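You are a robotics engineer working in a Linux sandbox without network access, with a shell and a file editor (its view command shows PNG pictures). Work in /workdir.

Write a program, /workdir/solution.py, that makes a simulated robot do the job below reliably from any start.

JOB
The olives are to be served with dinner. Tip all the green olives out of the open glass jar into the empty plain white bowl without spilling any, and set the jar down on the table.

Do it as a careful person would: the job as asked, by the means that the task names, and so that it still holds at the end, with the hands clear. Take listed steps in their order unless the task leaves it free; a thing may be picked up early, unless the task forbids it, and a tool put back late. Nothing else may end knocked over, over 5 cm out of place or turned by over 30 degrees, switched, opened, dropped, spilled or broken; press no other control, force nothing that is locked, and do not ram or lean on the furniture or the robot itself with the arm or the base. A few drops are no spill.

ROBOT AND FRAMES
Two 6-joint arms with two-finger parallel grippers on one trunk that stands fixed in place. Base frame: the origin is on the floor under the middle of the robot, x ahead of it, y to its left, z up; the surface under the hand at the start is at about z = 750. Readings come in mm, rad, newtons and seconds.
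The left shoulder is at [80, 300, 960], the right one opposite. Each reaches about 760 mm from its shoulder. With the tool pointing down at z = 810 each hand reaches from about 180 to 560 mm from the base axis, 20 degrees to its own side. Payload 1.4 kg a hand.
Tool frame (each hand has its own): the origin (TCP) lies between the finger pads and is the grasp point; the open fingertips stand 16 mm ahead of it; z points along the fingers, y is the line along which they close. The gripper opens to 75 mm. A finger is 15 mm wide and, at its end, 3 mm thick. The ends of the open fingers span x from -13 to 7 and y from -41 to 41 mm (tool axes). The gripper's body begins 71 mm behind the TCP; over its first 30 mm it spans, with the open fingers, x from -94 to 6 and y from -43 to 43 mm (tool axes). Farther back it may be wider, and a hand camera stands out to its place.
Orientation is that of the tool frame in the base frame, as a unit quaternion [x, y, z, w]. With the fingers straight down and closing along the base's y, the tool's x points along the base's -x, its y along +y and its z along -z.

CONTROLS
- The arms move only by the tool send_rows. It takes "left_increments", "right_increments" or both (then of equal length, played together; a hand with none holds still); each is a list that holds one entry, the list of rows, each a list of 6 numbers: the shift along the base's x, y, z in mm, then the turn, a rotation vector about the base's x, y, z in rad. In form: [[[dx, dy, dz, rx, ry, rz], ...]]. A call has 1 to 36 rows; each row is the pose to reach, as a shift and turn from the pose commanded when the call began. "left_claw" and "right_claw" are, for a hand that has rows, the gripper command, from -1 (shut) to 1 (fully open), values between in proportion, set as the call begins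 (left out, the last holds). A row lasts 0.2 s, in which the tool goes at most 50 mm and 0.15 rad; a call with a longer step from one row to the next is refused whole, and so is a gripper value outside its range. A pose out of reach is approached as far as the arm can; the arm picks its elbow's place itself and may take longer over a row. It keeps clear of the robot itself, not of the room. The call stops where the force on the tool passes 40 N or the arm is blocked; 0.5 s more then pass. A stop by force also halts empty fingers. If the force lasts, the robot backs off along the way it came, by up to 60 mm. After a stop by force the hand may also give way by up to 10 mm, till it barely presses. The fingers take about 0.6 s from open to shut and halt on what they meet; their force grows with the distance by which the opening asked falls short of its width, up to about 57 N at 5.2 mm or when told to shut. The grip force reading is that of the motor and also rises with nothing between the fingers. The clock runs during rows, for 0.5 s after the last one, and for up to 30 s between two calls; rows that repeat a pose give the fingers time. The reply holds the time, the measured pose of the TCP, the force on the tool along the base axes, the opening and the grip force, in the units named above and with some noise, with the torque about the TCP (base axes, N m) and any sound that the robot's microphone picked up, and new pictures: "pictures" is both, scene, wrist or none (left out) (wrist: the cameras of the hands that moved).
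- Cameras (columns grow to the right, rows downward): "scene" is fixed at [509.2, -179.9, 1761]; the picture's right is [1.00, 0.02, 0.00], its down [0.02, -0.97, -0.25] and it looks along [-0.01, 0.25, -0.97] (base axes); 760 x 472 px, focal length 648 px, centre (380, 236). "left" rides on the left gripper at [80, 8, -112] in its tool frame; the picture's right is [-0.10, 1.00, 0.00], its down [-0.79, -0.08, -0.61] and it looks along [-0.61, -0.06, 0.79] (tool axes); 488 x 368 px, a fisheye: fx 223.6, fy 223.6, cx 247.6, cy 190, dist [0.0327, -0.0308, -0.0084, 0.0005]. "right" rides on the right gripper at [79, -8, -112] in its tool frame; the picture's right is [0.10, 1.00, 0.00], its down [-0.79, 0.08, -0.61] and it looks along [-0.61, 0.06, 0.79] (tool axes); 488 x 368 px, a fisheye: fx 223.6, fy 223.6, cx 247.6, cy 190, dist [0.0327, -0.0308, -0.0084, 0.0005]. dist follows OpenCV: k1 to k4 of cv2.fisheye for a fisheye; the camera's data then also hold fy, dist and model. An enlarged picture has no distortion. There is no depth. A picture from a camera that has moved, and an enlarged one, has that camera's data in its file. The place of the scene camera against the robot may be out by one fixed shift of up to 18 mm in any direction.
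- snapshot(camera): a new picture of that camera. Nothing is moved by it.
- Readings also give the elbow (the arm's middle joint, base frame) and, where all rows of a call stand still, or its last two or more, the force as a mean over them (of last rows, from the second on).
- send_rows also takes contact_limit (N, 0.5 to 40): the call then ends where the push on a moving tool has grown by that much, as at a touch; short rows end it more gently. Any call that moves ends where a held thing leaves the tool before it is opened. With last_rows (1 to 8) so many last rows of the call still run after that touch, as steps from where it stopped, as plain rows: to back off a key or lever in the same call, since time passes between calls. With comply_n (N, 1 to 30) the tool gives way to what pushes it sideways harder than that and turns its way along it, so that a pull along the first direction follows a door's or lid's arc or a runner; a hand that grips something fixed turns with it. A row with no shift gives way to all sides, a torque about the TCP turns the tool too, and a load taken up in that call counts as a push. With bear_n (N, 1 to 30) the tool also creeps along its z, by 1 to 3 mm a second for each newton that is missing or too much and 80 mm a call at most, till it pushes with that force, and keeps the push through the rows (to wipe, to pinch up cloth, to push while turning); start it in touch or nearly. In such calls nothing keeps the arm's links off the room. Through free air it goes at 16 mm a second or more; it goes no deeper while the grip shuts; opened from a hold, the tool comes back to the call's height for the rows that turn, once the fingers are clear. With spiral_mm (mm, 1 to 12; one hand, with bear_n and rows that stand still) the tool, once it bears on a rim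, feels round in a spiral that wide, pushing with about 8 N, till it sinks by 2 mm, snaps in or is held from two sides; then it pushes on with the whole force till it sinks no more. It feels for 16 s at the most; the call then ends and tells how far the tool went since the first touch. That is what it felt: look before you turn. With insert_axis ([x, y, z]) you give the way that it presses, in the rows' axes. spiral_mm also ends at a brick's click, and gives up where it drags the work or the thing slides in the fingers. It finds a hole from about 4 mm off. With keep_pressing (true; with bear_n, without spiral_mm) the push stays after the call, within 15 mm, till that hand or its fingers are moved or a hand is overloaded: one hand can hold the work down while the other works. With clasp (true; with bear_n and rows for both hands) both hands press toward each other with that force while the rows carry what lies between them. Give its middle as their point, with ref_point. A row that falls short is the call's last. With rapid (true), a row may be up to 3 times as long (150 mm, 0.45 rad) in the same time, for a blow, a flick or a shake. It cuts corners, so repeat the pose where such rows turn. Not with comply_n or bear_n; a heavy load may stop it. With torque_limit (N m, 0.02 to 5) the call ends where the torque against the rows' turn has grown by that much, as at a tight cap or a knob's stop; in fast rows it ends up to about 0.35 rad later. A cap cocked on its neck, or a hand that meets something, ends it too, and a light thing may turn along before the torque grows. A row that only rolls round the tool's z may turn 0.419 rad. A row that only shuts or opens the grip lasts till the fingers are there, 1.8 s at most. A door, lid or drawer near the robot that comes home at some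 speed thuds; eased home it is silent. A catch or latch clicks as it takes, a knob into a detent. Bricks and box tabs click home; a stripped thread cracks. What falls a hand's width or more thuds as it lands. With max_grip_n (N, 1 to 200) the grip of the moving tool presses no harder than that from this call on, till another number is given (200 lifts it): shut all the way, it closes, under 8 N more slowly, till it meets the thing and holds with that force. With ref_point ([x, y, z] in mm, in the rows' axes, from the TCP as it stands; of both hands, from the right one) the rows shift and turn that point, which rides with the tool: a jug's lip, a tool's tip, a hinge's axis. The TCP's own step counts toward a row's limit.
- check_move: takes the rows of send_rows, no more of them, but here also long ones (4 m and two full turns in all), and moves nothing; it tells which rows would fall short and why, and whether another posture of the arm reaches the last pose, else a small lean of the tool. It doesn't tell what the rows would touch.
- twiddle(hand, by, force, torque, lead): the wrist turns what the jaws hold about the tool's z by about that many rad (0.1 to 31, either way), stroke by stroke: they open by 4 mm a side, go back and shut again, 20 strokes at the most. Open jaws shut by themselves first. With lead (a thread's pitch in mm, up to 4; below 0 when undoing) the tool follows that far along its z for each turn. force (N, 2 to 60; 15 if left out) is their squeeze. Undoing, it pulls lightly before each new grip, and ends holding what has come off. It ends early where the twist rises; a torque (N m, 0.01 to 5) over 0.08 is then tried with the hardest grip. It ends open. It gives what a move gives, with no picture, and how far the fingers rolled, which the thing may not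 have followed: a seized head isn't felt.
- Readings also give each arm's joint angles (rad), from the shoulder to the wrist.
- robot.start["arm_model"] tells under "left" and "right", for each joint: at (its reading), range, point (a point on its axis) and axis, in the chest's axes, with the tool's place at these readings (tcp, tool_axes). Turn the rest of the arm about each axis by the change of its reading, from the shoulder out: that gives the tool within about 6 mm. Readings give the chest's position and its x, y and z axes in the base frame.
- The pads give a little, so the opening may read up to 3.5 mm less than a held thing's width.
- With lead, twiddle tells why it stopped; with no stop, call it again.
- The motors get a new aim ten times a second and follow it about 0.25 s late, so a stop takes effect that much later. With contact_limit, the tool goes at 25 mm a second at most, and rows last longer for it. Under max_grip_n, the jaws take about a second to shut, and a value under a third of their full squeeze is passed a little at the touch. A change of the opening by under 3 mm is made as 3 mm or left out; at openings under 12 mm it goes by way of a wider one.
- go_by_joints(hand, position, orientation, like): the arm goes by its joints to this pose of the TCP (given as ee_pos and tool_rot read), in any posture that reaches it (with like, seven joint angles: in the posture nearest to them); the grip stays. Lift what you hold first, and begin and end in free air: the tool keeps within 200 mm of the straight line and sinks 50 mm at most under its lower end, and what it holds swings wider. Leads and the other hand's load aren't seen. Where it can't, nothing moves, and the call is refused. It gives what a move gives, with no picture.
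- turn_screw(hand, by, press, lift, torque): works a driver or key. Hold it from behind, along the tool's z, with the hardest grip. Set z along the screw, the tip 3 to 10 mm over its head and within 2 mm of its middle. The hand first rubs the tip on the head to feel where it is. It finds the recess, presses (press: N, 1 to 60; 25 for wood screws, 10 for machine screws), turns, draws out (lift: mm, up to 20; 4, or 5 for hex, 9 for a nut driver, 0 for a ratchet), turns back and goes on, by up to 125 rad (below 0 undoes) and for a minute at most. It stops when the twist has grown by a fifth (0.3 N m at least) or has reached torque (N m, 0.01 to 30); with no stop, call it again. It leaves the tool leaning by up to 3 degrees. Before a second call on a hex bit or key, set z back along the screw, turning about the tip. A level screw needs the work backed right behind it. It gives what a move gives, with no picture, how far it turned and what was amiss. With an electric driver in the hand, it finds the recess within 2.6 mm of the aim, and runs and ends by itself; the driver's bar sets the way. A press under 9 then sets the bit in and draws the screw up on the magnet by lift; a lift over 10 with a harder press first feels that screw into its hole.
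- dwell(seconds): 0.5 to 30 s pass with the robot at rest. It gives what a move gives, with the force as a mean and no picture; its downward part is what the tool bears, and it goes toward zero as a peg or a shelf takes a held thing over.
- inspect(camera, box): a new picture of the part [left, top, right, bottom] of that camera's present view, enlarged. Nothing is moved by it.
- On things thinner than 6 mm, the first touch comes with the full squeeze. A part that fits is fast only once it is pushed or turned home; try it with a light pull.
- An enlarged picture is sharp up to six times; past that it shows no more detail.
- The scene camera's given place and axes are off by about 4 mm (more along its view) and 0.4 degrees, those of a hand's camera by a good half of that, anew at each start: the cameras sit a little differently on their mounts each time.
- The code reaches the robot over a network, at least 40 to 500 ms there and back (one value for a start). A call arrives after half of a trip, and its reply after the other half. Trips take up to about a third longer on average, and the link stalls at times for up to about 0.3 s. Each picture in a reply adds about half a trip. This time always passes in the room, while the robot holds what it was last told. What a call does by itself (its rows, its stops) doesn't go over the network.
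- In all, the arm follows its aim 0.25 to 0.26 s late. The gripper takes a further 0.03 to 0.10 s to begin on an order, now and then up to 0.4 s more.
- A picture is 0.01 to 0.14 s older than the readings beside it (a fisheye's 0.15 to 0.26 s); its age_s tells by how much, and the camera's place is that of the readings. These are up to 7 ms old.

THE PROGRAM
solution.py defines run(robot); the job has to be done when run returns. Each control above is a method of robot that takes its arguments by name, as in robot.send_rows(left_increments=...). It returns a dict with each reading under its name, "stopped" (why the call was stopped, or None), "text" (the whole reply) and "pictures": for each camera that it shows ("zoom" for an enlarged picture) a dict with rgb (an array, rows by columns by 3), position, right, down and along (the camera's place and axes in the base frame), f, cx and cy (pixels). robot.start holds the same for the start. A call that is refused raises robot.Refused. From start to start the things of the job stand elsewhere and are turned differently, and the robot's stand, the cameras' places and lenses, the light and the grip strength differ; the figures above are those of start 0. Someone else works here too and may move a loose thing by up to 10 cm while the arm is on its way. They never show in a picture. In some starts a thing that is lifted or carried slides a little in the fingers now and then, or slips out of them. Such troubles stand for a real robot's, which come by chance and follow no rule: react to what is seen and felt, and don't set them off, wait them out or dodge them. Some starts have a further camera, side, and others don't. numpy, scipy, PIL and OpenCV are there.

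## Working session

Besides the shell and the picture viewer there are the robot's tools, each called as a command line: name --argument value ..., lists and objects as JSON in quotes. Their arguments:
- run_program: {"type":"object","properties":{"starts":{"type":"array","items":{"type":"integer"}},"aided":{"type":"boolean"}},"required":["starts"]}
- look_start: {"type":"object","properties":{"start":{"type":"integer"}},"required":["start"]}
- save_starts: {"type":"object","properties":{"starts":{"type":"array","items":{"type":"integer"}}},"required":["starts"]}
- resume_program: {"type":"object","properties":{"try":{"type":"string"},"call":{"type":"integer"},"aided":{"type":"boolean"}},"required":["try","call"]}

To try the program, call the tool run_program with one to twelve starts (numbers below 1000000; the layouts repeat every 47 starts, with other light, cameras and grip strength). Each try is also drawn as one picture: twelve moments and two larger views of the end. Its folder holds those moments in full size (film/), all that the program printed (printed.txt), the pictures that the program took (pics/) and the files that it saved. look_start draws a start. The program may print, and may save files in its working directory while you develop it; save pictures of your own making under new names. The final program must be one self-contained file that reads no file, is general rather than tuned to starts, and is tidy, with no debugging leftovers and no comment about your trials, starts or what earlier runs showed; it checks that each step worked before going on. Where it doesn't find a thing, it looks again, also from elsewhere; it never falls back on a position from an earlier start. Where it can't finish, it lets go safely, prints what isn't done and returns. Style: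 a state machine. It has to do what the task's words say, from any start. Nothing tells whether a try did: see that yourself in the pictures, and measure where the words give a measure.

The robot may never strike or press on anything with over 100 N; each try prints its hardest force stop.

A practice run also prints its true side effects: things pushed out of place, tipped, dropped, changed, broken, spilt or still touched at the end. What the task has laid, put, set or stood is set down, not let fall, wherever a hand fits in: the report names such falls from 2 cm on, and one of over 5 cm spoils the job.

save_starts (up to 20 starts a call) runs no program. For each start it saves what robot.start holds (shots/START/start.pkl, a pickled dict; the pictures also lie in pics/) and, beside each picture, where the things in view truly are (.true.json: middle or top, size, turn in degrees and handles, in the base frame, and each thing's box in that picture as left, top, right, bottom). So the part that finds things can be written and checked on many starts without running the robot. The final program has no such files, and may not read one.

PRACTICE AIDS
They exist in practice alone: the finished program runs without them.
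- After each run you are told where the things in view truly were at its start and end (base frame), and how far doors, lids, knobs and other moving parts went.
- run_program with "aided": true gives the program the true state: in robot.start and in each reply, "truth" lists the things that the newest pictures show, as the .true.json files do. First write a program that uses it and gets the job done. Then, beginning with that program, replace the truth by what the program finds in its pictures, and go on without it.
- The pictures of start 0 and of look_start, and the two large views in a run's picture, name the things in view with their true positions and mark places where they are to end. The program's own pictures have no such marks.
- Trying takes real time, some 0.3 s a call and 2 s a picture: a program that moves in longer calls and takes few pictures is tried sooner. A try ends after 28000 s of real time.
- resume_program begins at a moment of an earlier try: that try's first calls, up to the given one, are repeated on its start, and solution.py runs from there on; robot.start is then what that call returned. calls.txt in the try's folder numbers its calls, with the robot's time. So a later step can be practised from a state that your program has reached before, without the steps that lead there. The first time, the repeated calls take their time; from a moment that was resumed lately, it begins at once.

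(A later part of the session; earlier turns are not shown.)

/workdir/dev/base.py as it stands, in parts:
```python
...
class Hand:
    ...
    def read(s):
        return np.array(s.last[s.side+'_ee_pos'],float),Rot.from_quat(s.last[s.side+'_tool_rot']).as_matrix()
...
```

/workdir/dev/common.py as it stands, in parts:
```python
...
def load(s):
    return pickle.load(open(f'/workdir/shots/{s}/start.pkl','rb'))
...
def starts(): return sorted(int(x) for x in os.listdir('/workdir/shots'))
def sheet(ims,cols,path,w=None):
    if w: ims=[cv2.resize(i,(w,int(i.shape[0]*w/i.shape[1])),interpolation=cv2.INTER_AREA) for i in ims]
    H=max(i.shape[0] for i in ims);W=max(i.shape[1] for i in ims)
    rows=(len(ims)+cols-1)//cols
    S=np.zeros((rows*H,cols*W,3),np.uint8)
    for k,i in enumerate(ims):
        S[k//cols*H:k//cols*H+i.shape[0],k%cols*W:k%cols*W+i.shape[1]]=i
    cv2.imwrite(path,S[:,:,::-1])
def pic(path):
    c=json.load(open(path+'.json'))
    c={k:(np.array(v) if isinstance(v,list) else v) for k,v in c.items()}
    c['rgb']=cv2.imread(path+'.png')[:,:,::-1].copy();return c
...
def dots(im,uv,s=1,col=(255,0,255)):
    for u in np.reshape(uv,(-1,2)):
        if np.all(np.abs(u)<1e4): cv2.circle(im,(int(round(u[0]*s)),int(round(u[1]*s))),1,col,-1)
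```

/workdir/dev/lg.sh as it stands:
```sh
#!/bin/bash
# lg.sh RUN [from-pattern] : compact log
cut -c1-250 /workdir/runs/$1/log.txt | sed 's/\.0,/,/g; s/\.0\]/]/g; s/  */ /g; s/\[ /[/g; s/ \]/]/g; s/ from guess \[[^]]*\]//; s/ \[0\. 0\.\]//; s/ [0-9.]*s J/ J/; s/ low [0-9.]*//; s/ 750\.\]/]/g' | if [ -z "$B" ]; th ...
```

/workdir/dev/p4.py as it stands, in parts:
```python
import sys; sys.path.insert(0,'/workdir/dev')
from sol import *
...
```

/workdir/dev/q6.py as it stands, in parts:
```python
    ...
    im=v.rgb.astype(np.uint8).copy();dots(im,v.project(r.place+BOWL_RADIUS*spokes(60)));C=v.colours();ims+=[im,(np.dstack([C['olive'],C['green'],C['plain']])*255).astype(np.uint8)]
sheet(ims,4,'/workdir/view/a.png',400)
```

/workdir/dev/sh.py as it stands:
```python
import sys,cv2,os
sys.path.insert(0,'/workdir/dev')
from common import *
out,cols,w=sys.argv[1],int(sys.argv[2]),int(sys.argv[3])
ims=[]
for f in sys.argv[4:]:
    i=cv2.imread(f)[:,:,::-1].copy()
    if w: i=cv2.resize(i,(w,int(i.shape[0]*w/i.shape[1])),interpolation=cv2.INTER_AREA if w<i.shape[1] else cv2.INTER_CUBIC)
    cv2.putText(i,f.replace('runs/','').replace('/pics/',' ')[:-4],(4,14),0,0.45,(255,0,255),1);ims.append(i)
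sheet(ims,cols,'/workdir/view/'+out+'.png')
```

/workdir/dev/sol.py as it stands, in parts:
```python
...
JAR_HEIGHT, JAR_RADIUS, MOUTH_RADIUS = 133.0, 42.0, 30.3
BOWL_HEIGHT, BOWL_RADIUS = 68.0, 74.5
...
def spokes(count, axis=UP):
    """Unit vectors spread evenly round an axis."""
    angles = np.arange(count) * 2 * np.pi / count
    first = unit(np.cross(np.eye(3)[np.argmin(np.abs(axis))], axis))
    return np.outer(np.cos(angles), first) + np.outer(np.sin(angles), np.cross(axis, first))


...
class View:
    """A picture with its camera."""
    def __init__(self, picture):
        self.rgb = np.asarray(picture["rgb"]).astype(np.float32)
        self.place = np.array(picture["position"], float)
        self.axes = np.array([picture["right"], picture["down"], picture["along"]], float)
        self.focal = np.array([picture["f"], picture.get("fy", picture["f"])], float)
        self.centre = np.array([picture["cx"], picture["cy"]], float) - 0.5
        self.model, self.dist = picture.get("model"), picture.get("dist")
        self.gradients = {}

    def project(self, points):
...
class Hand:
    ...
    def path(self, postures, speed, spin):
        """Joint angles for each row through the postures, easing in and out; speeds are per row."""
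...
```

run_program --starts '[3,14]' --aided true

```text
start 3: the program ran to its end; ended at 102 s after 45 calls; force stops 0; side effects: none; picture: runs/041_start3/film.png
truly, at the start (base frame, mm): jar of green olives middle [534.0, 143.0, 816.0], turned -122.0 degrees; cereal bowl middle [499.0, -116.0, 784.0], turned -101.0 degrees; lid middle [550.0, 250.0, 757.0], turned -90.0 degrees; dinner fork middle [705.0, -383.0, 772.0], turned 19.0 degrees; piece of stuffing middle [763.0, -320.0, 769.0], turned -51.0 degrees; piece of stuffing middle [784.0, -327.0, 768.0], turned -90.0 degrees
truly, at the end (base frame, mm): jar of green olives middle [538.0, 137.0, 816.0], turned -132.0 degrees; cereal bowl middle [499.0, -116.0, 784.0], turned -101.0 degrees; lid middle [550.0, 250.0, 757.0], turned -90.0 degrees
truly, parts that move: burger sauce bottle flip lid turns from 0 (shut) to 150 (open) degrees: -0 at the start, -0 to -0 on the way, -0 at the end
Done: the olives are in the bowl and the jar stands on the table.

start 14: the program ran to its end; ended at 180 s after 77 calls; force stops 0; side effects: none; picture: runs/041_start14/film.png
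truly, at the start (base frame, mm): jar of green olives middle [524.0, 81.0, 816.0], turned -131.0 degrees; cereal bowl middle [500.0, -169.0, 784.0], turned 135.0 degrees; lid middle [550.0, 250.0, 757.0], turned -90.0 degrees; dinner fork middle [705.0, -383.0, 772.0], turned 19.0 degrees; piece of stuffing middle [763.0, -320.0, 769.0], turned -51.0 degrees; piece of stuffing middle [784.0, -327.0, 768.0], turned -90.0 degrees
truly, at the end (base frame, mm): jar of green olives middle [521.0, 34.0, 816.0], turned -146.0 degrees; cereal bowl middle [500.0, -169.0, 784.0], turned 135.0 degrees; lid middle [550.0, 250.0, 757.0], turned -90.0 degrees
The jar has turned in the fingers; taking it anew.
Done: the olives are in the bowl and the jar stands on the table.
```

```bash
cd /workdir; dev/lg.sh 041_start3 '== lift' | cut -c1-200; echo; dev/lg.sh 041_start14 '== lift' | cut -c1-200
```

```text
== lift #27 left jar [529.7 142.1] bowl [510. -120.] lid [558. 242.] 
 #28 find_bowl q 0.78 [510. -120.] J[535, 140, 816] tilt 0
 #28 find_lid q 0.16 [542. 252.] J[535, 140, 816] tilt 0
 #29 move t 42.4 n 12 [526.9 145.7 907.8] err [-1.6 0.4 2.4] wr [82.7 -77.6 -94.1] sag 0.116 W 6.1 gap 62.9 J[532, 139, 835] tilt 0
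 #29 fit_slide q 0.44 [525.5 139.9 908.9] [-0.1 -1.7] SLIDE -0.7 J[532, 139, 835] tilt 0
== carry #29 left jar [529.7 142.1] bowl [510. -120.] lid [558. 242.] 
 #30 move t 48.9 n 29 [468.3 -123.3 948.7] err [0.4 -0.3 3.] wr [0.2 65.1 -101.5] sag 0.098 W 5.7 gap 62.9 J[495, -53, 926] tilt 79
== aim #30 left jar [529.7 142.1] bowl [510. -120.] lid [558. 242.] Style(swing=65, nods=(0, -11), penalty=0) 
 #30 fit_slide q 0.14 [474. -124.2 947.3] [-4.7 -55.4] SLIDE 0.5 J[495, -53, 926] tilt 79
 #30 fit_mouth q 0.44 [475.5 -119.4 948.2] [-11.5 -54.6] off [-4.2 -0.2 0.2] lean [-0.6 2.6 -2.3] J[495, -53, 926] tilt 79
 #30 fit_bowl q 0.55 [495.9 -115.2 822.7] J[495, -53, 926] tilt 79
== pour #30 left jar [529.7 142.1] bowl [510. -120.] lid [558. 242.] 
 #31 move t 56.1 n 29 [489.8 -108. 889.7] err [0.6 -1.4 1.1] wr [-4.6 64.7 -55.9] sag 0.093 W 5.5 gap 62.9 J[515, -44, 916] tilt 120
 #31 fit_slide q -0.04 [495.8 -100.9 891.1] [-2.5 -51.1] SLIDE 7.7 J[515, -44, 916] tilt 120
 #31 fit_mouth q 0.47 [496.6 -104. 891.7] [-8.4 -49.8] off [-4.6 0. -0.] lean [-0.2 1.5 -0.9] J[515, -44, 916] tilt 120
 #32 move t 63.4 n 31 [487.6 -123.2 897.4] err [0.8 -1.8 9.2] wr [-12. 65. -5.4] sag 0.083 W 4.2 gap 62.9 J[515, -100, 957] tilt 162
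 #32 fit_slide q 0.07 [493.2 -121.2 896.5] [-3.7 -19.2] SLIDE 0.7 J[515, -100, 957] tilt 162
 #32 fit_mouth q 0.32 [493.3 -121.4 899.1] [-9.1 -17.4] off [-2.5 0.8 -1.4] lean [-0.2 1. -0.8] J[515, -100, 957] tilt 162
== shake_out #32 left jar [529.7 142.1] bowl [510. -120.] lid [558. 242.] 
 #33 move t 69.5 n 25 [487.4 -120.9 887.3] err [0.4 -0.2 -0.9] wr [-10.2 65. -5.5] sag 0.084 W 4.3 gap 62.9 J[515, -99, 947] tilt 163
== bring_back #33 left jar [529.7 142.1] bowl [510. -120.] lid [558. 242.] 
 #34 find_bowl q 0.14 [428. -176.] J[515, -99, 947] tilt 163
 #34 find_lid q 0.86 [556. 244.] J[515, -99, 947] tilt 163
 #36 move t 78.9 n 4 [528.3 144.9 906.5] err [-0.2 -0.2 -1.4] wr [83.3 -77.6 -93.8] sag 0.075 W 4.5 gap 62.9 J[534, 138, 834] tilt 1
== set_down #36 left jar [529.7 142.1] bowl [510. -120.] lid [556. 244.] 
 #36 fit_slide q 0.47 [526.9 139.1 907.6] [0.1 -1.8] SLIDE -0.7 J[534, 138, 834] tilt 1
 #37 move t 81.6 n 10 [530.4 145.2 889.2] err [1.9 0. 9.2] wr [82.2 -78.6 -93.1] sag 0.053 W 3.0 gap 62.9 J[538, 138, 817] tilt 2
 #38 move t 83.6 n 7 [529.1 145.2 887.6] err [-1.5 -0.4 -1.4] wr [83.9 -78.3 -91.8] sag 0.008 W 0.0 gap 62.9 J[537, 138, 817] tilt 1
 #39 move t 85.2 n 5 [529.6 145.2 887.8] err [0.8 -0.3 0.7] wr [83.5 -78.3 -92.3] sag 0.007 W 0.0 gap 62.9 J[537, 138, 817] tilt 1
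 #40 fingers 1 75.1 0.2 [529.6 145.3 887.9] J[538, 137, 816] tilt 0
 #41 move t 90.5 n 10 [528.7 145.2 931.3] err [-1. -0.3 -1.8] wr [83.7 -78.3 -92.7] sag 0.022 W 0.0 gap 75.1 J[538, 137, 816] tilt 0
== look_inside #41 left jar [529.7 142.1] bowl [510. -120.] lid [556. 244.] 
 #42 move t 96.9 n 29 [507.8 137.6 994.] err [1.2 0.3 0.1] wr [71.8 0.2 -0.] sag 0.014 W 0.0 gap 75.1 J[538, 137, 816] tilt 0
 #44 move t 101.4 n 19 [337.7 493.9 1009.6] err [2.4 1.2 -0.4] wr [89.4 -0.4 0.6] sag 0.010 W 0.0 gap 75.1 J[538, 137, 816] tilt 0
== verify #44 left jar [529.7 142.1] bowl [510. -120.] lid [556. 244.] 
 #45 find_heap q 1.00 [500. -134.] J[538, 137, 816] tilt 0
 #45 find_jar q 0.79 [550. 136.] J[538, 137, 816] tilt 0
== finish #45 left jar [529.7 142.1] bowl [510. -120.] lid [556. 244.] 
{'name': 'jar of green olives', 'centre': [538, 137, 816], 'size': [84, 84, 133], 'yaw': -132, 'tilt': 0, 'foot_top_z': [750, 883]}
{'name': 'cereal bowl', 'centre': [499, -116, 784], 'size': [150, 148, 68], 'yaw': -101, 'tilt': 0, 'foot_top_z': [750, 818]}
['jar of green olives', 'cereal bowl', 'lid', 'dinner fork', 'piece of stuffing', 'rows', 'tongs', 'burger sauce bottle flip lid', 'pint glass', 'stuffed squash', 'place mat', 'dinner plate']

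== lift #36 left jar [518.3 80.8] bowl [498. -162.] lid [550. 254.] 
 #37 find_bowl q 0.80 [498. -162.] J[525, 81, 817] tilt 1
 #37 find_lid q 0.80 [548. 254.] J[525, 81, 817] tilt 1
 #38 move t 55.3 n 12 [521.1 82. 905.8] err [-1.6 -0.4 1.2] wr [80.4 -72.4 -102.8] sag 0.125 W 6.3 gap 63.4 J[523, 80, 835] tilt 2
 #38 fit_slide q 0.16 [519.5 74.8 903.8] [0.2 1.7] SLIDE -0.5 J[523, 80, 835] tilt 2
 #38 fit_mouth q 0.22 [518.5 76.3 906.9] [4.3 0.9] off [1.6 2.5 -2.2] lean [-0.5 3.5 -1.8] J[523, 80, 835] tilt 2
== carry #38 left jar [518.3 80.8] bowl [498. -162.] lid [548. 254.] 
 #39 move t 62.3 n 29 [453.7 -164. 948.] err [-1.7 -1. 2.3] wr [0.1 64.9 -106.5] sag 0.108 W 6.0 gap 63.4 J[487, -102, 922] tilt 80
== aim #39 left jar [518.3 80.8] bowl [498. -162.] lid [548. 254.] Style(swing=65, nods=(0, -11), penalty=0) 
 #39 fit_slide q 0.24 [461.1 -164.4 946.9] [-16.2 -53.4] SLIDE -0.7 J[487, -102, 922] tilt 80
 #39 fit_mouth q 0.30 [461.2 -164.6 947.3] [-15.2 -53.] off [-0.4 0.9 0.] lean [-0.1 3.1 -0.3] J[487, -102, 922] tilt 80
 #39 fit_bowl q 0.56 [523.7 -172. 812.9] J[487, -102, 922] tilt 80
== pour #39 left jar [518.3 80.8] bowl [498. -162.] lid [548. 254.] 
 #40 move t 69.8 n 31 [519.9 -157.1 886.] err [0.7 0.7 4.4] wr [-5. 65.2 -62.6] sag 0.106 W 5.4 gap 63.4 J[548, -95, 904] tilt 118
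 #40 fit_slide q 0.22 [527.6 -154.3 885.7] [-10.4 -51.] SLIDE 1.0 J[548, -95, 904] tilt 118
 #40 fit_mouth q 0.35 [521.3 -149.6 888.] [-55.6 -12.2] off [-8.5 1.1 -4.8] lean [0.7 53.7 2.8] J[548, -95, 904] tilt 118
== bring_back #40 left jar [518.3 80.8] bowl [498. -162.] lid [548. 254.] 
 #41 find_bowl q 0.15 [582. -278.] J[548, -95, 904] tilt 118
 #41 find_lid q 0.86 [544. 260.] J[548, -95, 904] tilt 118
 #43 move t 80.2 n 6 [520.6 62.7 911.2] err [0.3 -5.1 7.1] wr [83. -10.3 -103.7] sag 0.042 W 3.9 gap 63.0 J[527, 113, 853] tilt 45
== set_down #43 left jar [518.3 80.8] bowl [498. -162.] lid [544. 260.] 
 #43 fit_slide q -0.21 [520.5 64.9 901.5] [-9.5 -48.5] SLIDE 4.0 J[527, 113, 853] tilt 45
 #43 fit_mouth q 0.33 [519.5 59.6 906.1] [-10.3 -41.6] off [1. 1.1 -1.9] lean [0.8 15.3 3.1] J[527, 113, 853] tilt 45
 #44 move t 88.2 n 35 [522.9 84.4 888.1] err [2.2 2.2 13.6] wr [83.1 -73.5 -98.8] sag 0.050 W 1.8 gap 63.0 J[524, 62, 822] tilt 18
 #45 move t 90.0 n 6 [522.3 84.5 887.5] err [-0.5 0.1 -0.6] wr [83.6 -73.4 -98.1] sag 0.010 W 0.0 gap 63.0 J[523, 62, 822] tilt 18
 #46 fingers 1 74.9 0.0 [522.8 85.7 887.7] J[520, 41, 816] tilt 0
 #47 move t 95.2 n 10 [522.5 84.7 931.] err [-0.2 -0.7 -2.1] wr [84.9 -73.4 -97.9] sag 0.026 W 0.0 gap 74.9 J[520, 41, 816] tilt 0
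 #48 move t 100.7 n 24 [337.2 493.2 1009.7] err [2. 0.4 -0.3] wr [89.5 0.1 -0.] sag 0.011 W 0.0 gap 74.9 J[520, 41, 816] tilt 0
== survey #48 left jar [518.3 80.8] bowl [498. -162.] lid [544. 260.] 
 #49 find_jar q 0.80 [526. 42.] J[520, 41, 816] tilt 0
 #49 find_bowl q 0.31 [844. 164.] J[520, 41, 816] tilt 0
 #49 find_lid q 0.86 [544. 260.] J[520, 41, 816] tilt 0
== plan #49 left jar [526. 42.] bowl [498. -162.] lid [544. 260.] 
== approach #49 left jar [526. 42.] bowl [498. -162.] lid [544. 260.] [84. -75. -96.]
 #50 move t 106.5 n 24 [523.5 128. 944.2] err [0.3 -1.4 -0.6] wr [83.9 -74.9 -96.2] sag 0.017 W 0.0 gap 74.9 J[520, 41, 816] tilt 0
 #51 find_jar q 0.63 [514. 30.] J[520, 41, 816] tilt 0
 #51 fit_mouth q 0.38 [515.3 36.5 879.9] [-3.1 -1.5] off [-39.4 10.8 97.4] lean [0.8 -1.2 3.1] J[520, 41, 816] tilt 0
 #52 find_bowl q 0.15 [574. -280.] J[520, 41, 816] tilt 0
 #52 find_lid q 0.65 [544. 260.] J[520, 41, 816] tilt 0
== descend #52 left jar [515.3 36.5] bowl [498. -162.] lid [544. 260.] 
 #53 move t 110.7 n 14 [515.6 43.8 913.8] err [-0.8 -0. 0.8] wr [84.7 -73.2 -92.8] sag 0.010 W 0.0 gap 74.9 J[520, 41, 816] tilt 0
 #54 fit_mouth q 0.54 [514.2 37. 884.1] [-4.1 -3.4] off [-27.5 1.6 7.8] lean [0.2 -2.2 0.9] J[520, 41, 816] tilt 0
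 #55 move t 113.0 n 6 [515.1 44.7 896.4] err [-0.2 0.4 1.9] wr [83.9 -71.4 -92.3] sag 0.016 W 0.0 gap 74.9 J[520, 41, 816] tilt 0
 #56 fit_mouth q 0.47 [514.9 36.3 882.7] [-2.4 0.5] off [-11.5 -0.3 4.8] lean [-0.4 3.8 -1.4] J[520, 41, 816] tilt 0
 #57 move t 115.3 n 6 [516.9 42.8 884.5] err [0.8 -0.9 1.] wr [83.7 -74.8 -94.] sag 0.016 W 0.0 gap 74.9 J[520, 41, 816] tilt 0
== grasp #57 left jar [515.3 36.5] bowl [498. -162.] lid [544. 260.] 
 #58 fit_mouth q 0.64 [513.2 34.8 883.7] [-0.8 1.1] off [0.4 2.4 1.] lean [-0.4 1.3 -1.5] J[520, 41, 816] tilt 0
 #59 fingers -1 63.0 51.5 [516.7 42.9 884.1] J[522, 36, 817] tilt 1
 #60 fit_mouth q 0.30 [512.6 33.2 887.4] [-2.6 -3.5] off [4.7 2.4 1.7] lean [-0. -4.4 -0.2] J[522, 36, 817] tilt 1
== lift #60 left jar [515.3 36.5] bowl [498. -162.] lid [544. 260.] 
 #61 find_bowl q 0.14 [574. -280.] J[522, 36, 817] tilt 1
 #61 find_lid q 0.86 [550. 254.] J[522, 36, 817] tilt 1
 #62 move t 121.2 n 12 [518.1 43.2 906.5] err [1.2 0.1 4.] wr [83.4 -76.6 -94.2] sag 0.105 W 5.9 gap 63.0 J[522, 34, 837] tilt 2
 #62 fit_slide q 0.21 [514. 33.6 909.7] [-2.9 -2.4] SLIDE 0.2 J[522, 34, 837] tilt 2
 #62 fit_mouth q 0.28 [513.9 32.8 910.1] [0.6 1.9] off [5.1 2.4 2.4] lean [-0.7 0.4 -2.8] J[522, 34, 837] tilt 2
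== carry #62 left jar [515.3 36.5] bowl [498. -162.] lid [550. 254.] 
 #63 move t 128.0 n 29 [454.2 -162.9 950.8] err [-0.5 -0.4 5.2] wr [-0.3 64.7 -103.9] sag 0.093 W 5.2 gap 63.0 J[489, -102, 925] tilt 80
== aim #63 left jar [515.3 36.5] bowl [498. -162.] lid [550. 254.] Style(swing=65, nods=(0, -11), penalty=0) 
 #63 fit_slide q 0.29 [463.4 -169.9 950.2] [-8. -55.] SLIDE -1.2 J[489, -102, 925] tilt 80
 #63 fit_bowl q 0.29 [515.8 -171.7 815.9] J[489, -102, 925] tilt 80
== pour #63 left jar [515.3 36.5] bowl [498. -162.] lid [550. 254.] 
 #64 move t 135.1 n 31 [510.1 -157.4 888.1] err [0.5 -0.6 3.2] wr [-5. 65. -58.3] sag 0.089 W 4.8 gap 63.0 J[541, -98, 908] tilt 121
 #64 fit_slide q 0.10 [519.9 -159.1 884.2] [-2.9 -50.9] SLIDE 1.2 J[541, -98, 908] tilt 121
 #64 fit_mouth q 0.40 [520.8 -156.7 887.] [-10.1 -50.5] off [0.2 1. 3.2] lean [-0.2 2.9 -0.7] J[541, -98, 908] tilt 121
 #65 move t 142.6 n 32 [505.7 -177.8 885.5] err [1. -0.8 4.2] wr [-11.4 64.9 -5.7] sag 0.093 W 4.2 gap 63.0 J[538, -160, 938] tilt 166
 #65 fit_slide q 0.00 [516. -173.1 890.6] [-4.4 -16.2] SLIDE 11.0 J[538, -160, 938] tilt 166
 #65 fit_mouth q 0.02 [511.5 -174. 884.9] [1.9 -16.] off [-0.9 3.4 -1.4] lean [-0.1 -10.7 -0.4] J[538, -160, 938] tilt 166
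== shake_out #65 left jar [515.3 36.5] bowl [498. -162.] lid [550. 254.] 
 #66 move t 148.5 n 25 [505.3 -175.1 883.2] err [-0.2 0.5 1.9] wr [-10.9 65.1 -5.9] sag 0.089 W 4.0 gap 63.0 J[538, -157, 936] tilt 166
== bring_back #66 left jar [515.3 36.5] bowl [498. -162.] lid [550. 254.] 
 #67 find_bowl q 0.14 [526. -26.] J[538, -157, 936] tilt 166
 #67 find_lid q 0.86 [544. 260.] J[538, -157, 936] tilt 166
 #69 move t 158.2 n 5 [513.5 43. 902.9] err [-1.1 -0.2 0.6] wr [83.8 -75.7 -94.3] sag 0.072 W 3.9 gap 63.0 J[517, 35, 835] tilt 1
== set_down #69 left jar [515.3 36.5] bowl [498. -162.] lid [544. 260.] 
 #69 fit_slide q 0.22 [509.3 33.3 906.7] [-2.4 -3.3] SLIDE -0.5 J[517, 35, 835] tilt 1
 #69 fit_mouth q 0.26 [509.7 32.6 904.7] [6. 7.4] off [3.4 2. 2.6] lean [-1.7 7.6 -6.4] J[517, 35, 835] tilt 1
 #70 move t 161.0 n 9 [515.6 43.3 885.6] err [1.1 0.1 5.8] wr [82.7 -76.8 -94.6] sag 0.046 W 3.0 gap 63.0 J[521, 34, 818] tilt 2
 #71 move t 163.2 n 8 [515.2 43.8 884.] err [-0.4 0.3 -1.6] wr [84.3 -76.3 -93.5] sag 0.008 W 0.0 gap 63.0 J[520, 35, 817] tilt 2
 #72 fingers 1 74.9 0.2 [515.2 43.6 884.2] J[521, 34, 816] tilt 0
 #73 move t 168.5 n 10 [515. 42.9 926.6] err [-0.3 -0.6 -2.8] wr [85.2 -76.3 -93.9] sag 0.023 W 0.0 gap 74.9 J[521, 34, 816] tilt 0
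== look_inside #73 left jar [515.3 36.5] bowl [498. -162.] lid [544. 260.] 
 #74 move t 175.1 n 30 [468.8 50.9 992.3] err [0.6 -2.7 0.9] wr [71.7 0. 0.1] sag 0.011 W 0.0 gap 74.9 J[521, 34, 816] tilt 0
 #76 move t 180.1 n 21 [336.4 495.9 1008.4] err [1.2 3.1 -1.6] wr [89.4 0.6 -0.1] sag 0.011 W 0.0 gap 74.9 J[521, 34, 816] tilt 0
== verify #76 left jar [515.3 36.5] bowl [498. -162.] lid [544. 260.] 
 #77 find_heap q 1.00 [498. -166.] J[521, 34, 816] tilt 0
 #77 find_jar q 0.80 [526. 42.] J[521, 34, 816] tilt 0
== finish #77 left jar [515.3 36.5] bowl [498. -162.] lid [544. 260.] 
{'name': 'jar of green olives', 'centre': [521, 34, 816], 'size': [84, 84, 133], 'yaw': -146, 'tilt': 0, 'foot_top_z': [750, 883]}
{'name': 'cereal bowl', 'centre': [500, -169, 784], 'size': [150, 148, 68], 'yaw': 135, 'tilt': 0, 'foot_top_z': [750, 818]}
['jar of green olives', 'cereal bowl', 'lid', 'dinner fork', 'piece of stuffing', 'rows', 'tongs', 'pint glass', 'stuffed squash', 'place mat', 'dinner plate']
```

```bash
cd /workdir; ls runs/041_start14/pics | grep png | tr '\n' ' '; echo; ls runs/041_start3/pics | grep png | tr '\n' ' '; dev/lg.sh 041_start14 | head -12 | cut -c1-200; cat > dev/ov.py <<'E'
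import sys; sys.path.insert(0,'/workdir/dev')
from sol import *
from common import pic,dots,sheet
import glob
run=sys.argv[1];names=sys.argv[2].split(',');sel=[int(x) for x in sys.argv[3:]]
F=eval(open(f'/workdir/runs/{run}/fits.txt').read())
P=[(f[:-5],pic(f[:-5])) for f in sorted(glob.glob(f'/workdir/runs/{run}/pics/*.json')) if 'true' not in f]
ims=[]
for name,n,eye,a,q,pl,ax,pose in F:
    if name not in names or (sel and n not in sel): continue
    R=np.array(pose[1])
    f,c=min(P,key=lambda p:np.linalg.norm(p[1]['position']-np.array(pose[0])-R@np.array([80,8 if 1 else -8,-112])))
    c=[p for p in P if np.linalg.norm(p[1]['position']-eye)<6]
    f,c=min(c,key=lambda p:abs(np.linalg.norm(p[1]['position']-np.array(pose[0]))-np.linalg.norm(P[0][1]['position']-np.array(F[0][7][0]))))
    v=View(c);v.place=np.array(eye);s=2 if v.model=='fisheye' else 1
    im=cv2.resize(c['rgb'],None,fx=s,fy=s,interpolation=cv2.INTER_CUBIC)
    dots(im,v.project(np.array(pl)+(BOWL_RADIUS if name=='fit_bowl' else MOUTH_RADIUS)*spokes(48,np.array(ax)))+0.25,s)
    cv2.putText(im,f'{f[-9:]} #{n} {name} {q:.2f}',(4,16),0,0.6,(255,0,255),1);ims.append(im)
sheet(ims,2 if len(ims)<=4 else 3,'/workdir/view/a.png',800 if len(ims)<=4 else 600)
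E
python3 dev/ov.py 041_start14 fit_bowl,fit_mouth 39 40 63
```

```text
000_left.png 000_right.png 000_scene.png 000_side.png 001_zoom.png 004_zoom.png 008_scene.png 011_zoom.png 012_scene.png 014_zoom.png 017_zoom.png 019_zoom.png 021_zoom.png 024_zoom.png 026_left.png 032_zoom.png 034_zoom.png 036_zoom.png 039_zoom.png 041_zoom.png 043_left.png 044_scene.png 045_left.png 046_left.png 048_left.png 050_scene.png 053_left.png 062_scene.png 065_zoom.png 066_scene.png 068_zoom.png 071_zoom.png 073_zoom.png 075_left.png 076_scene.png 077_left.png 078_left.png 080_left.png 082_left.png 085_scene.png 088_left.png 096_zoom.png 098_scene.png 
000_left.png 000_right.png 000_scene.png 000_side.png 001_zoom.png 004_zoom.png 008_scene.png 011_zoom.png 012_scene.png 014_zoom.png 017_zoom.png 019_zoom.png 021_left.png 025_zoom.png 027_zoom.png 030_zoom.png 032_left.png 033_scene.png 034_left.png 035_left.png 037_left.png 039_left.png 043_scene.png 046_left.png 056_zoom.png 058_scene.png == prepare #0 left jar None bowl None lid None 
 #1 fit_fingers q 0.71 [0.5 -0.5 -1.] J[524, 81, 816] tilt 0
 #2 move t 4.0 n 16 [336.1 494. 1009.] err [0.9 1.2 -1.] wr [89.6 0.3 -0.4] sag 0.011 W 0.0 gap 74.9 J[524, 81, 816] tilt 0
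 #4 fit_fingers q 0.62 [2.3 -1.3 -4.5] J[524, 81, 816] tilt 0
 #5 move t 8.7 n 15 [335.6 -494.1 1012.1] err [0.4 -1.5 2.1] wr [89. 0.3 0.3] sag 0.002 W 0.0 gap 74.9 J[524, 81, 816] tilt 0
== survey #6 left jar None bowl None lid None 
 #7 find_jar q 0.79 [526. 86.] J[524, 81, 816] tilt 0
 #7 find_bowl q 0.82 [498. -162.] J[524, 81, 816] tilt 0
 #7 find_lid q 0.86 [544. 260.] J[524, 81, 816] tilt 0
== plan #7 left jar [526. 86.] bowl [498. -162.] lid [544. 260.] 
== approach #7 left jar [526. 86.] bowl [498. -162.] lid [544. 260.] [84. -75. -96.]
 #8 move t 15.1 n 23 [513.9 171.2 945.3] err [-0.9 -1.5 0.5] wr [82.7 -74.7 -97.3] sag 0.020 W 0.0 gap 74.9 J[524, 81, 816] tilt 0
```

View /workdir/view/a.png

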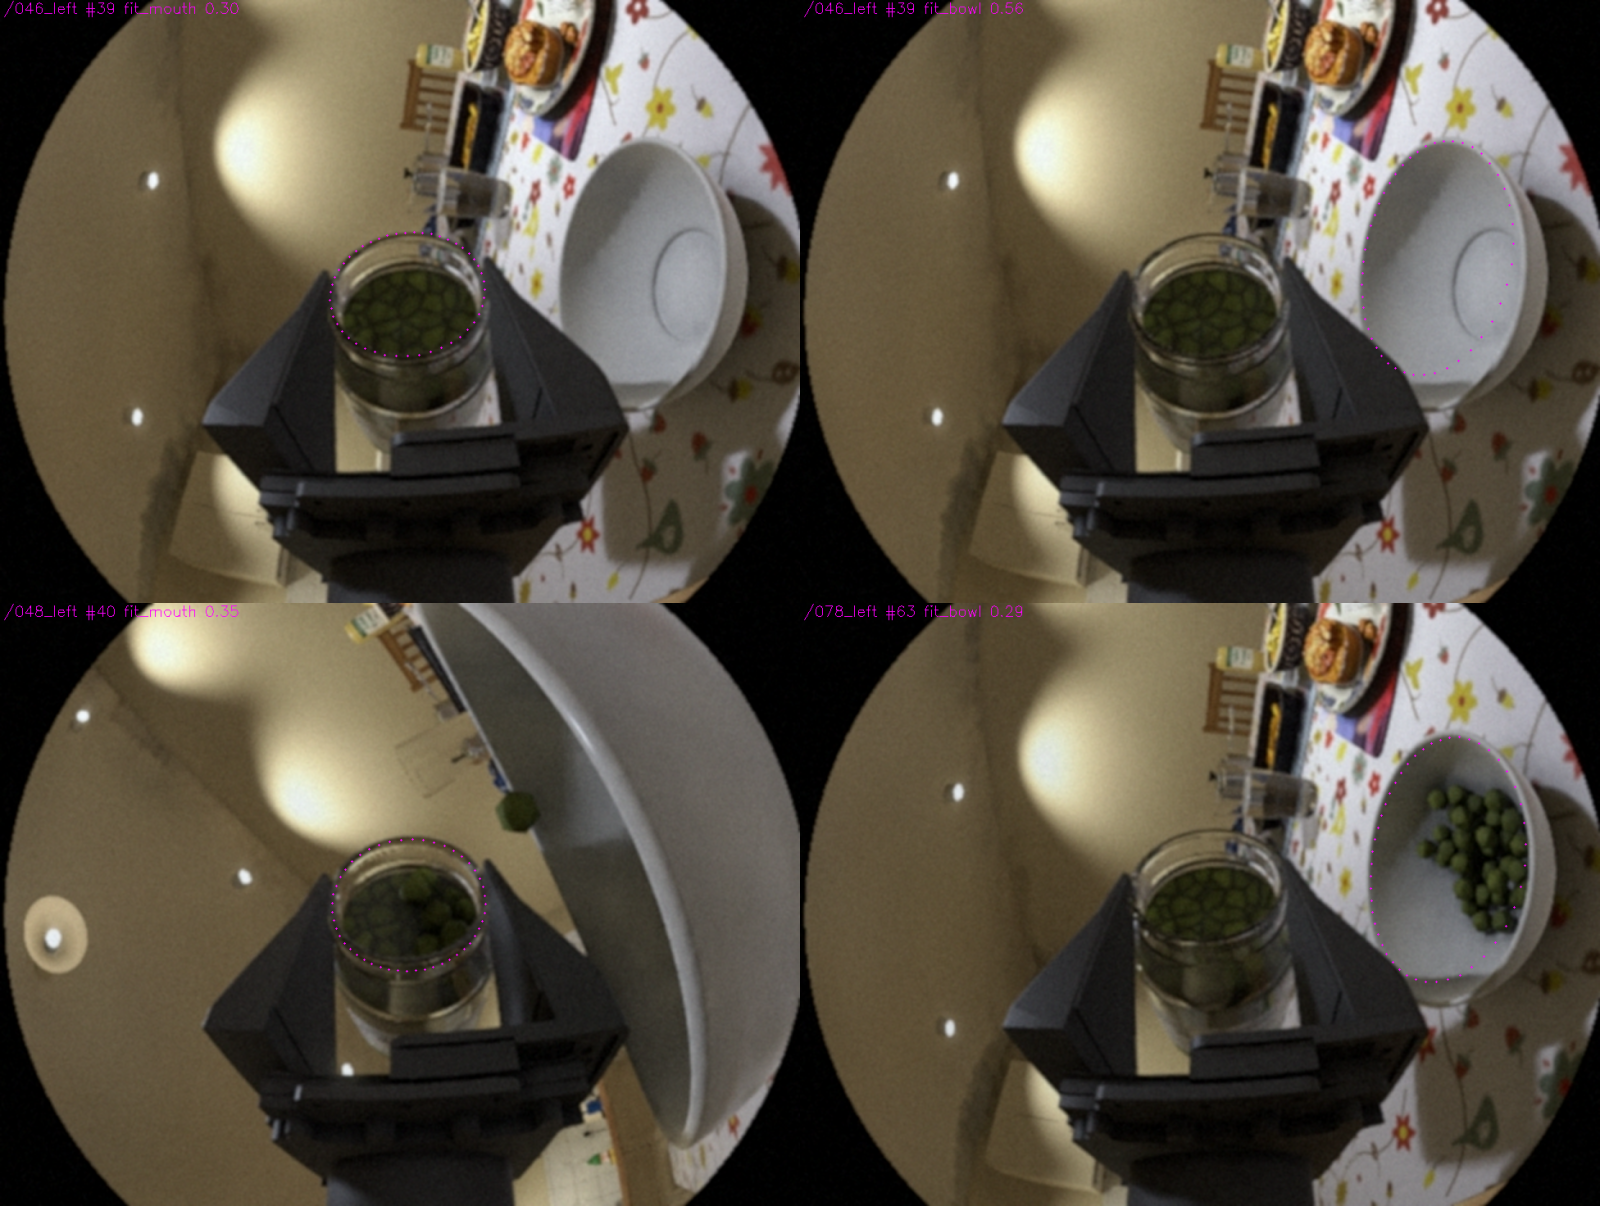

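```bash
cd /workdir; P=runs/030_start3/pics; Q=runs/041_start14/pics; python3 dev/sh.py a 4 400 $P/035_zoom.png $P/041_zoom.png $P/046_zoom.png $P/049_zoom.png $P/052_zoom.png $P/060_zoom.png $P/068_zoom.png $Q/096_zoom.png $Q/082_left.png $Q/050_scene.png $Q/085_scene.png $Q/000_side.png; python3 - <<'E'
import sys; sys.path.insert(0,'dev')
from common import *
P=np.array([np.r_[load(s)['pictures']['scene']['position'],load(s)['pictures']['scene']['f'],'side' in load(s)['pictures']] for s in starts()])
np.set_printoptions(suppress=True,precision=0,linewidth=200)
print(len(P));print(np.percentile(P,[0,10,50,90,100],axis=0));print(P[:,4].mean())
E
```

```text
60
[[  18. -180. 1465.  288.    0.]
 [  27.  -68. 1473.  303.    0.]
 [ 316.    7. 1602.  565.    1.]
 [ 926.  275. 1785.  648.    1.]
 [1036.  451. 2115.  648.    1.]]
0.8333333333333334
```

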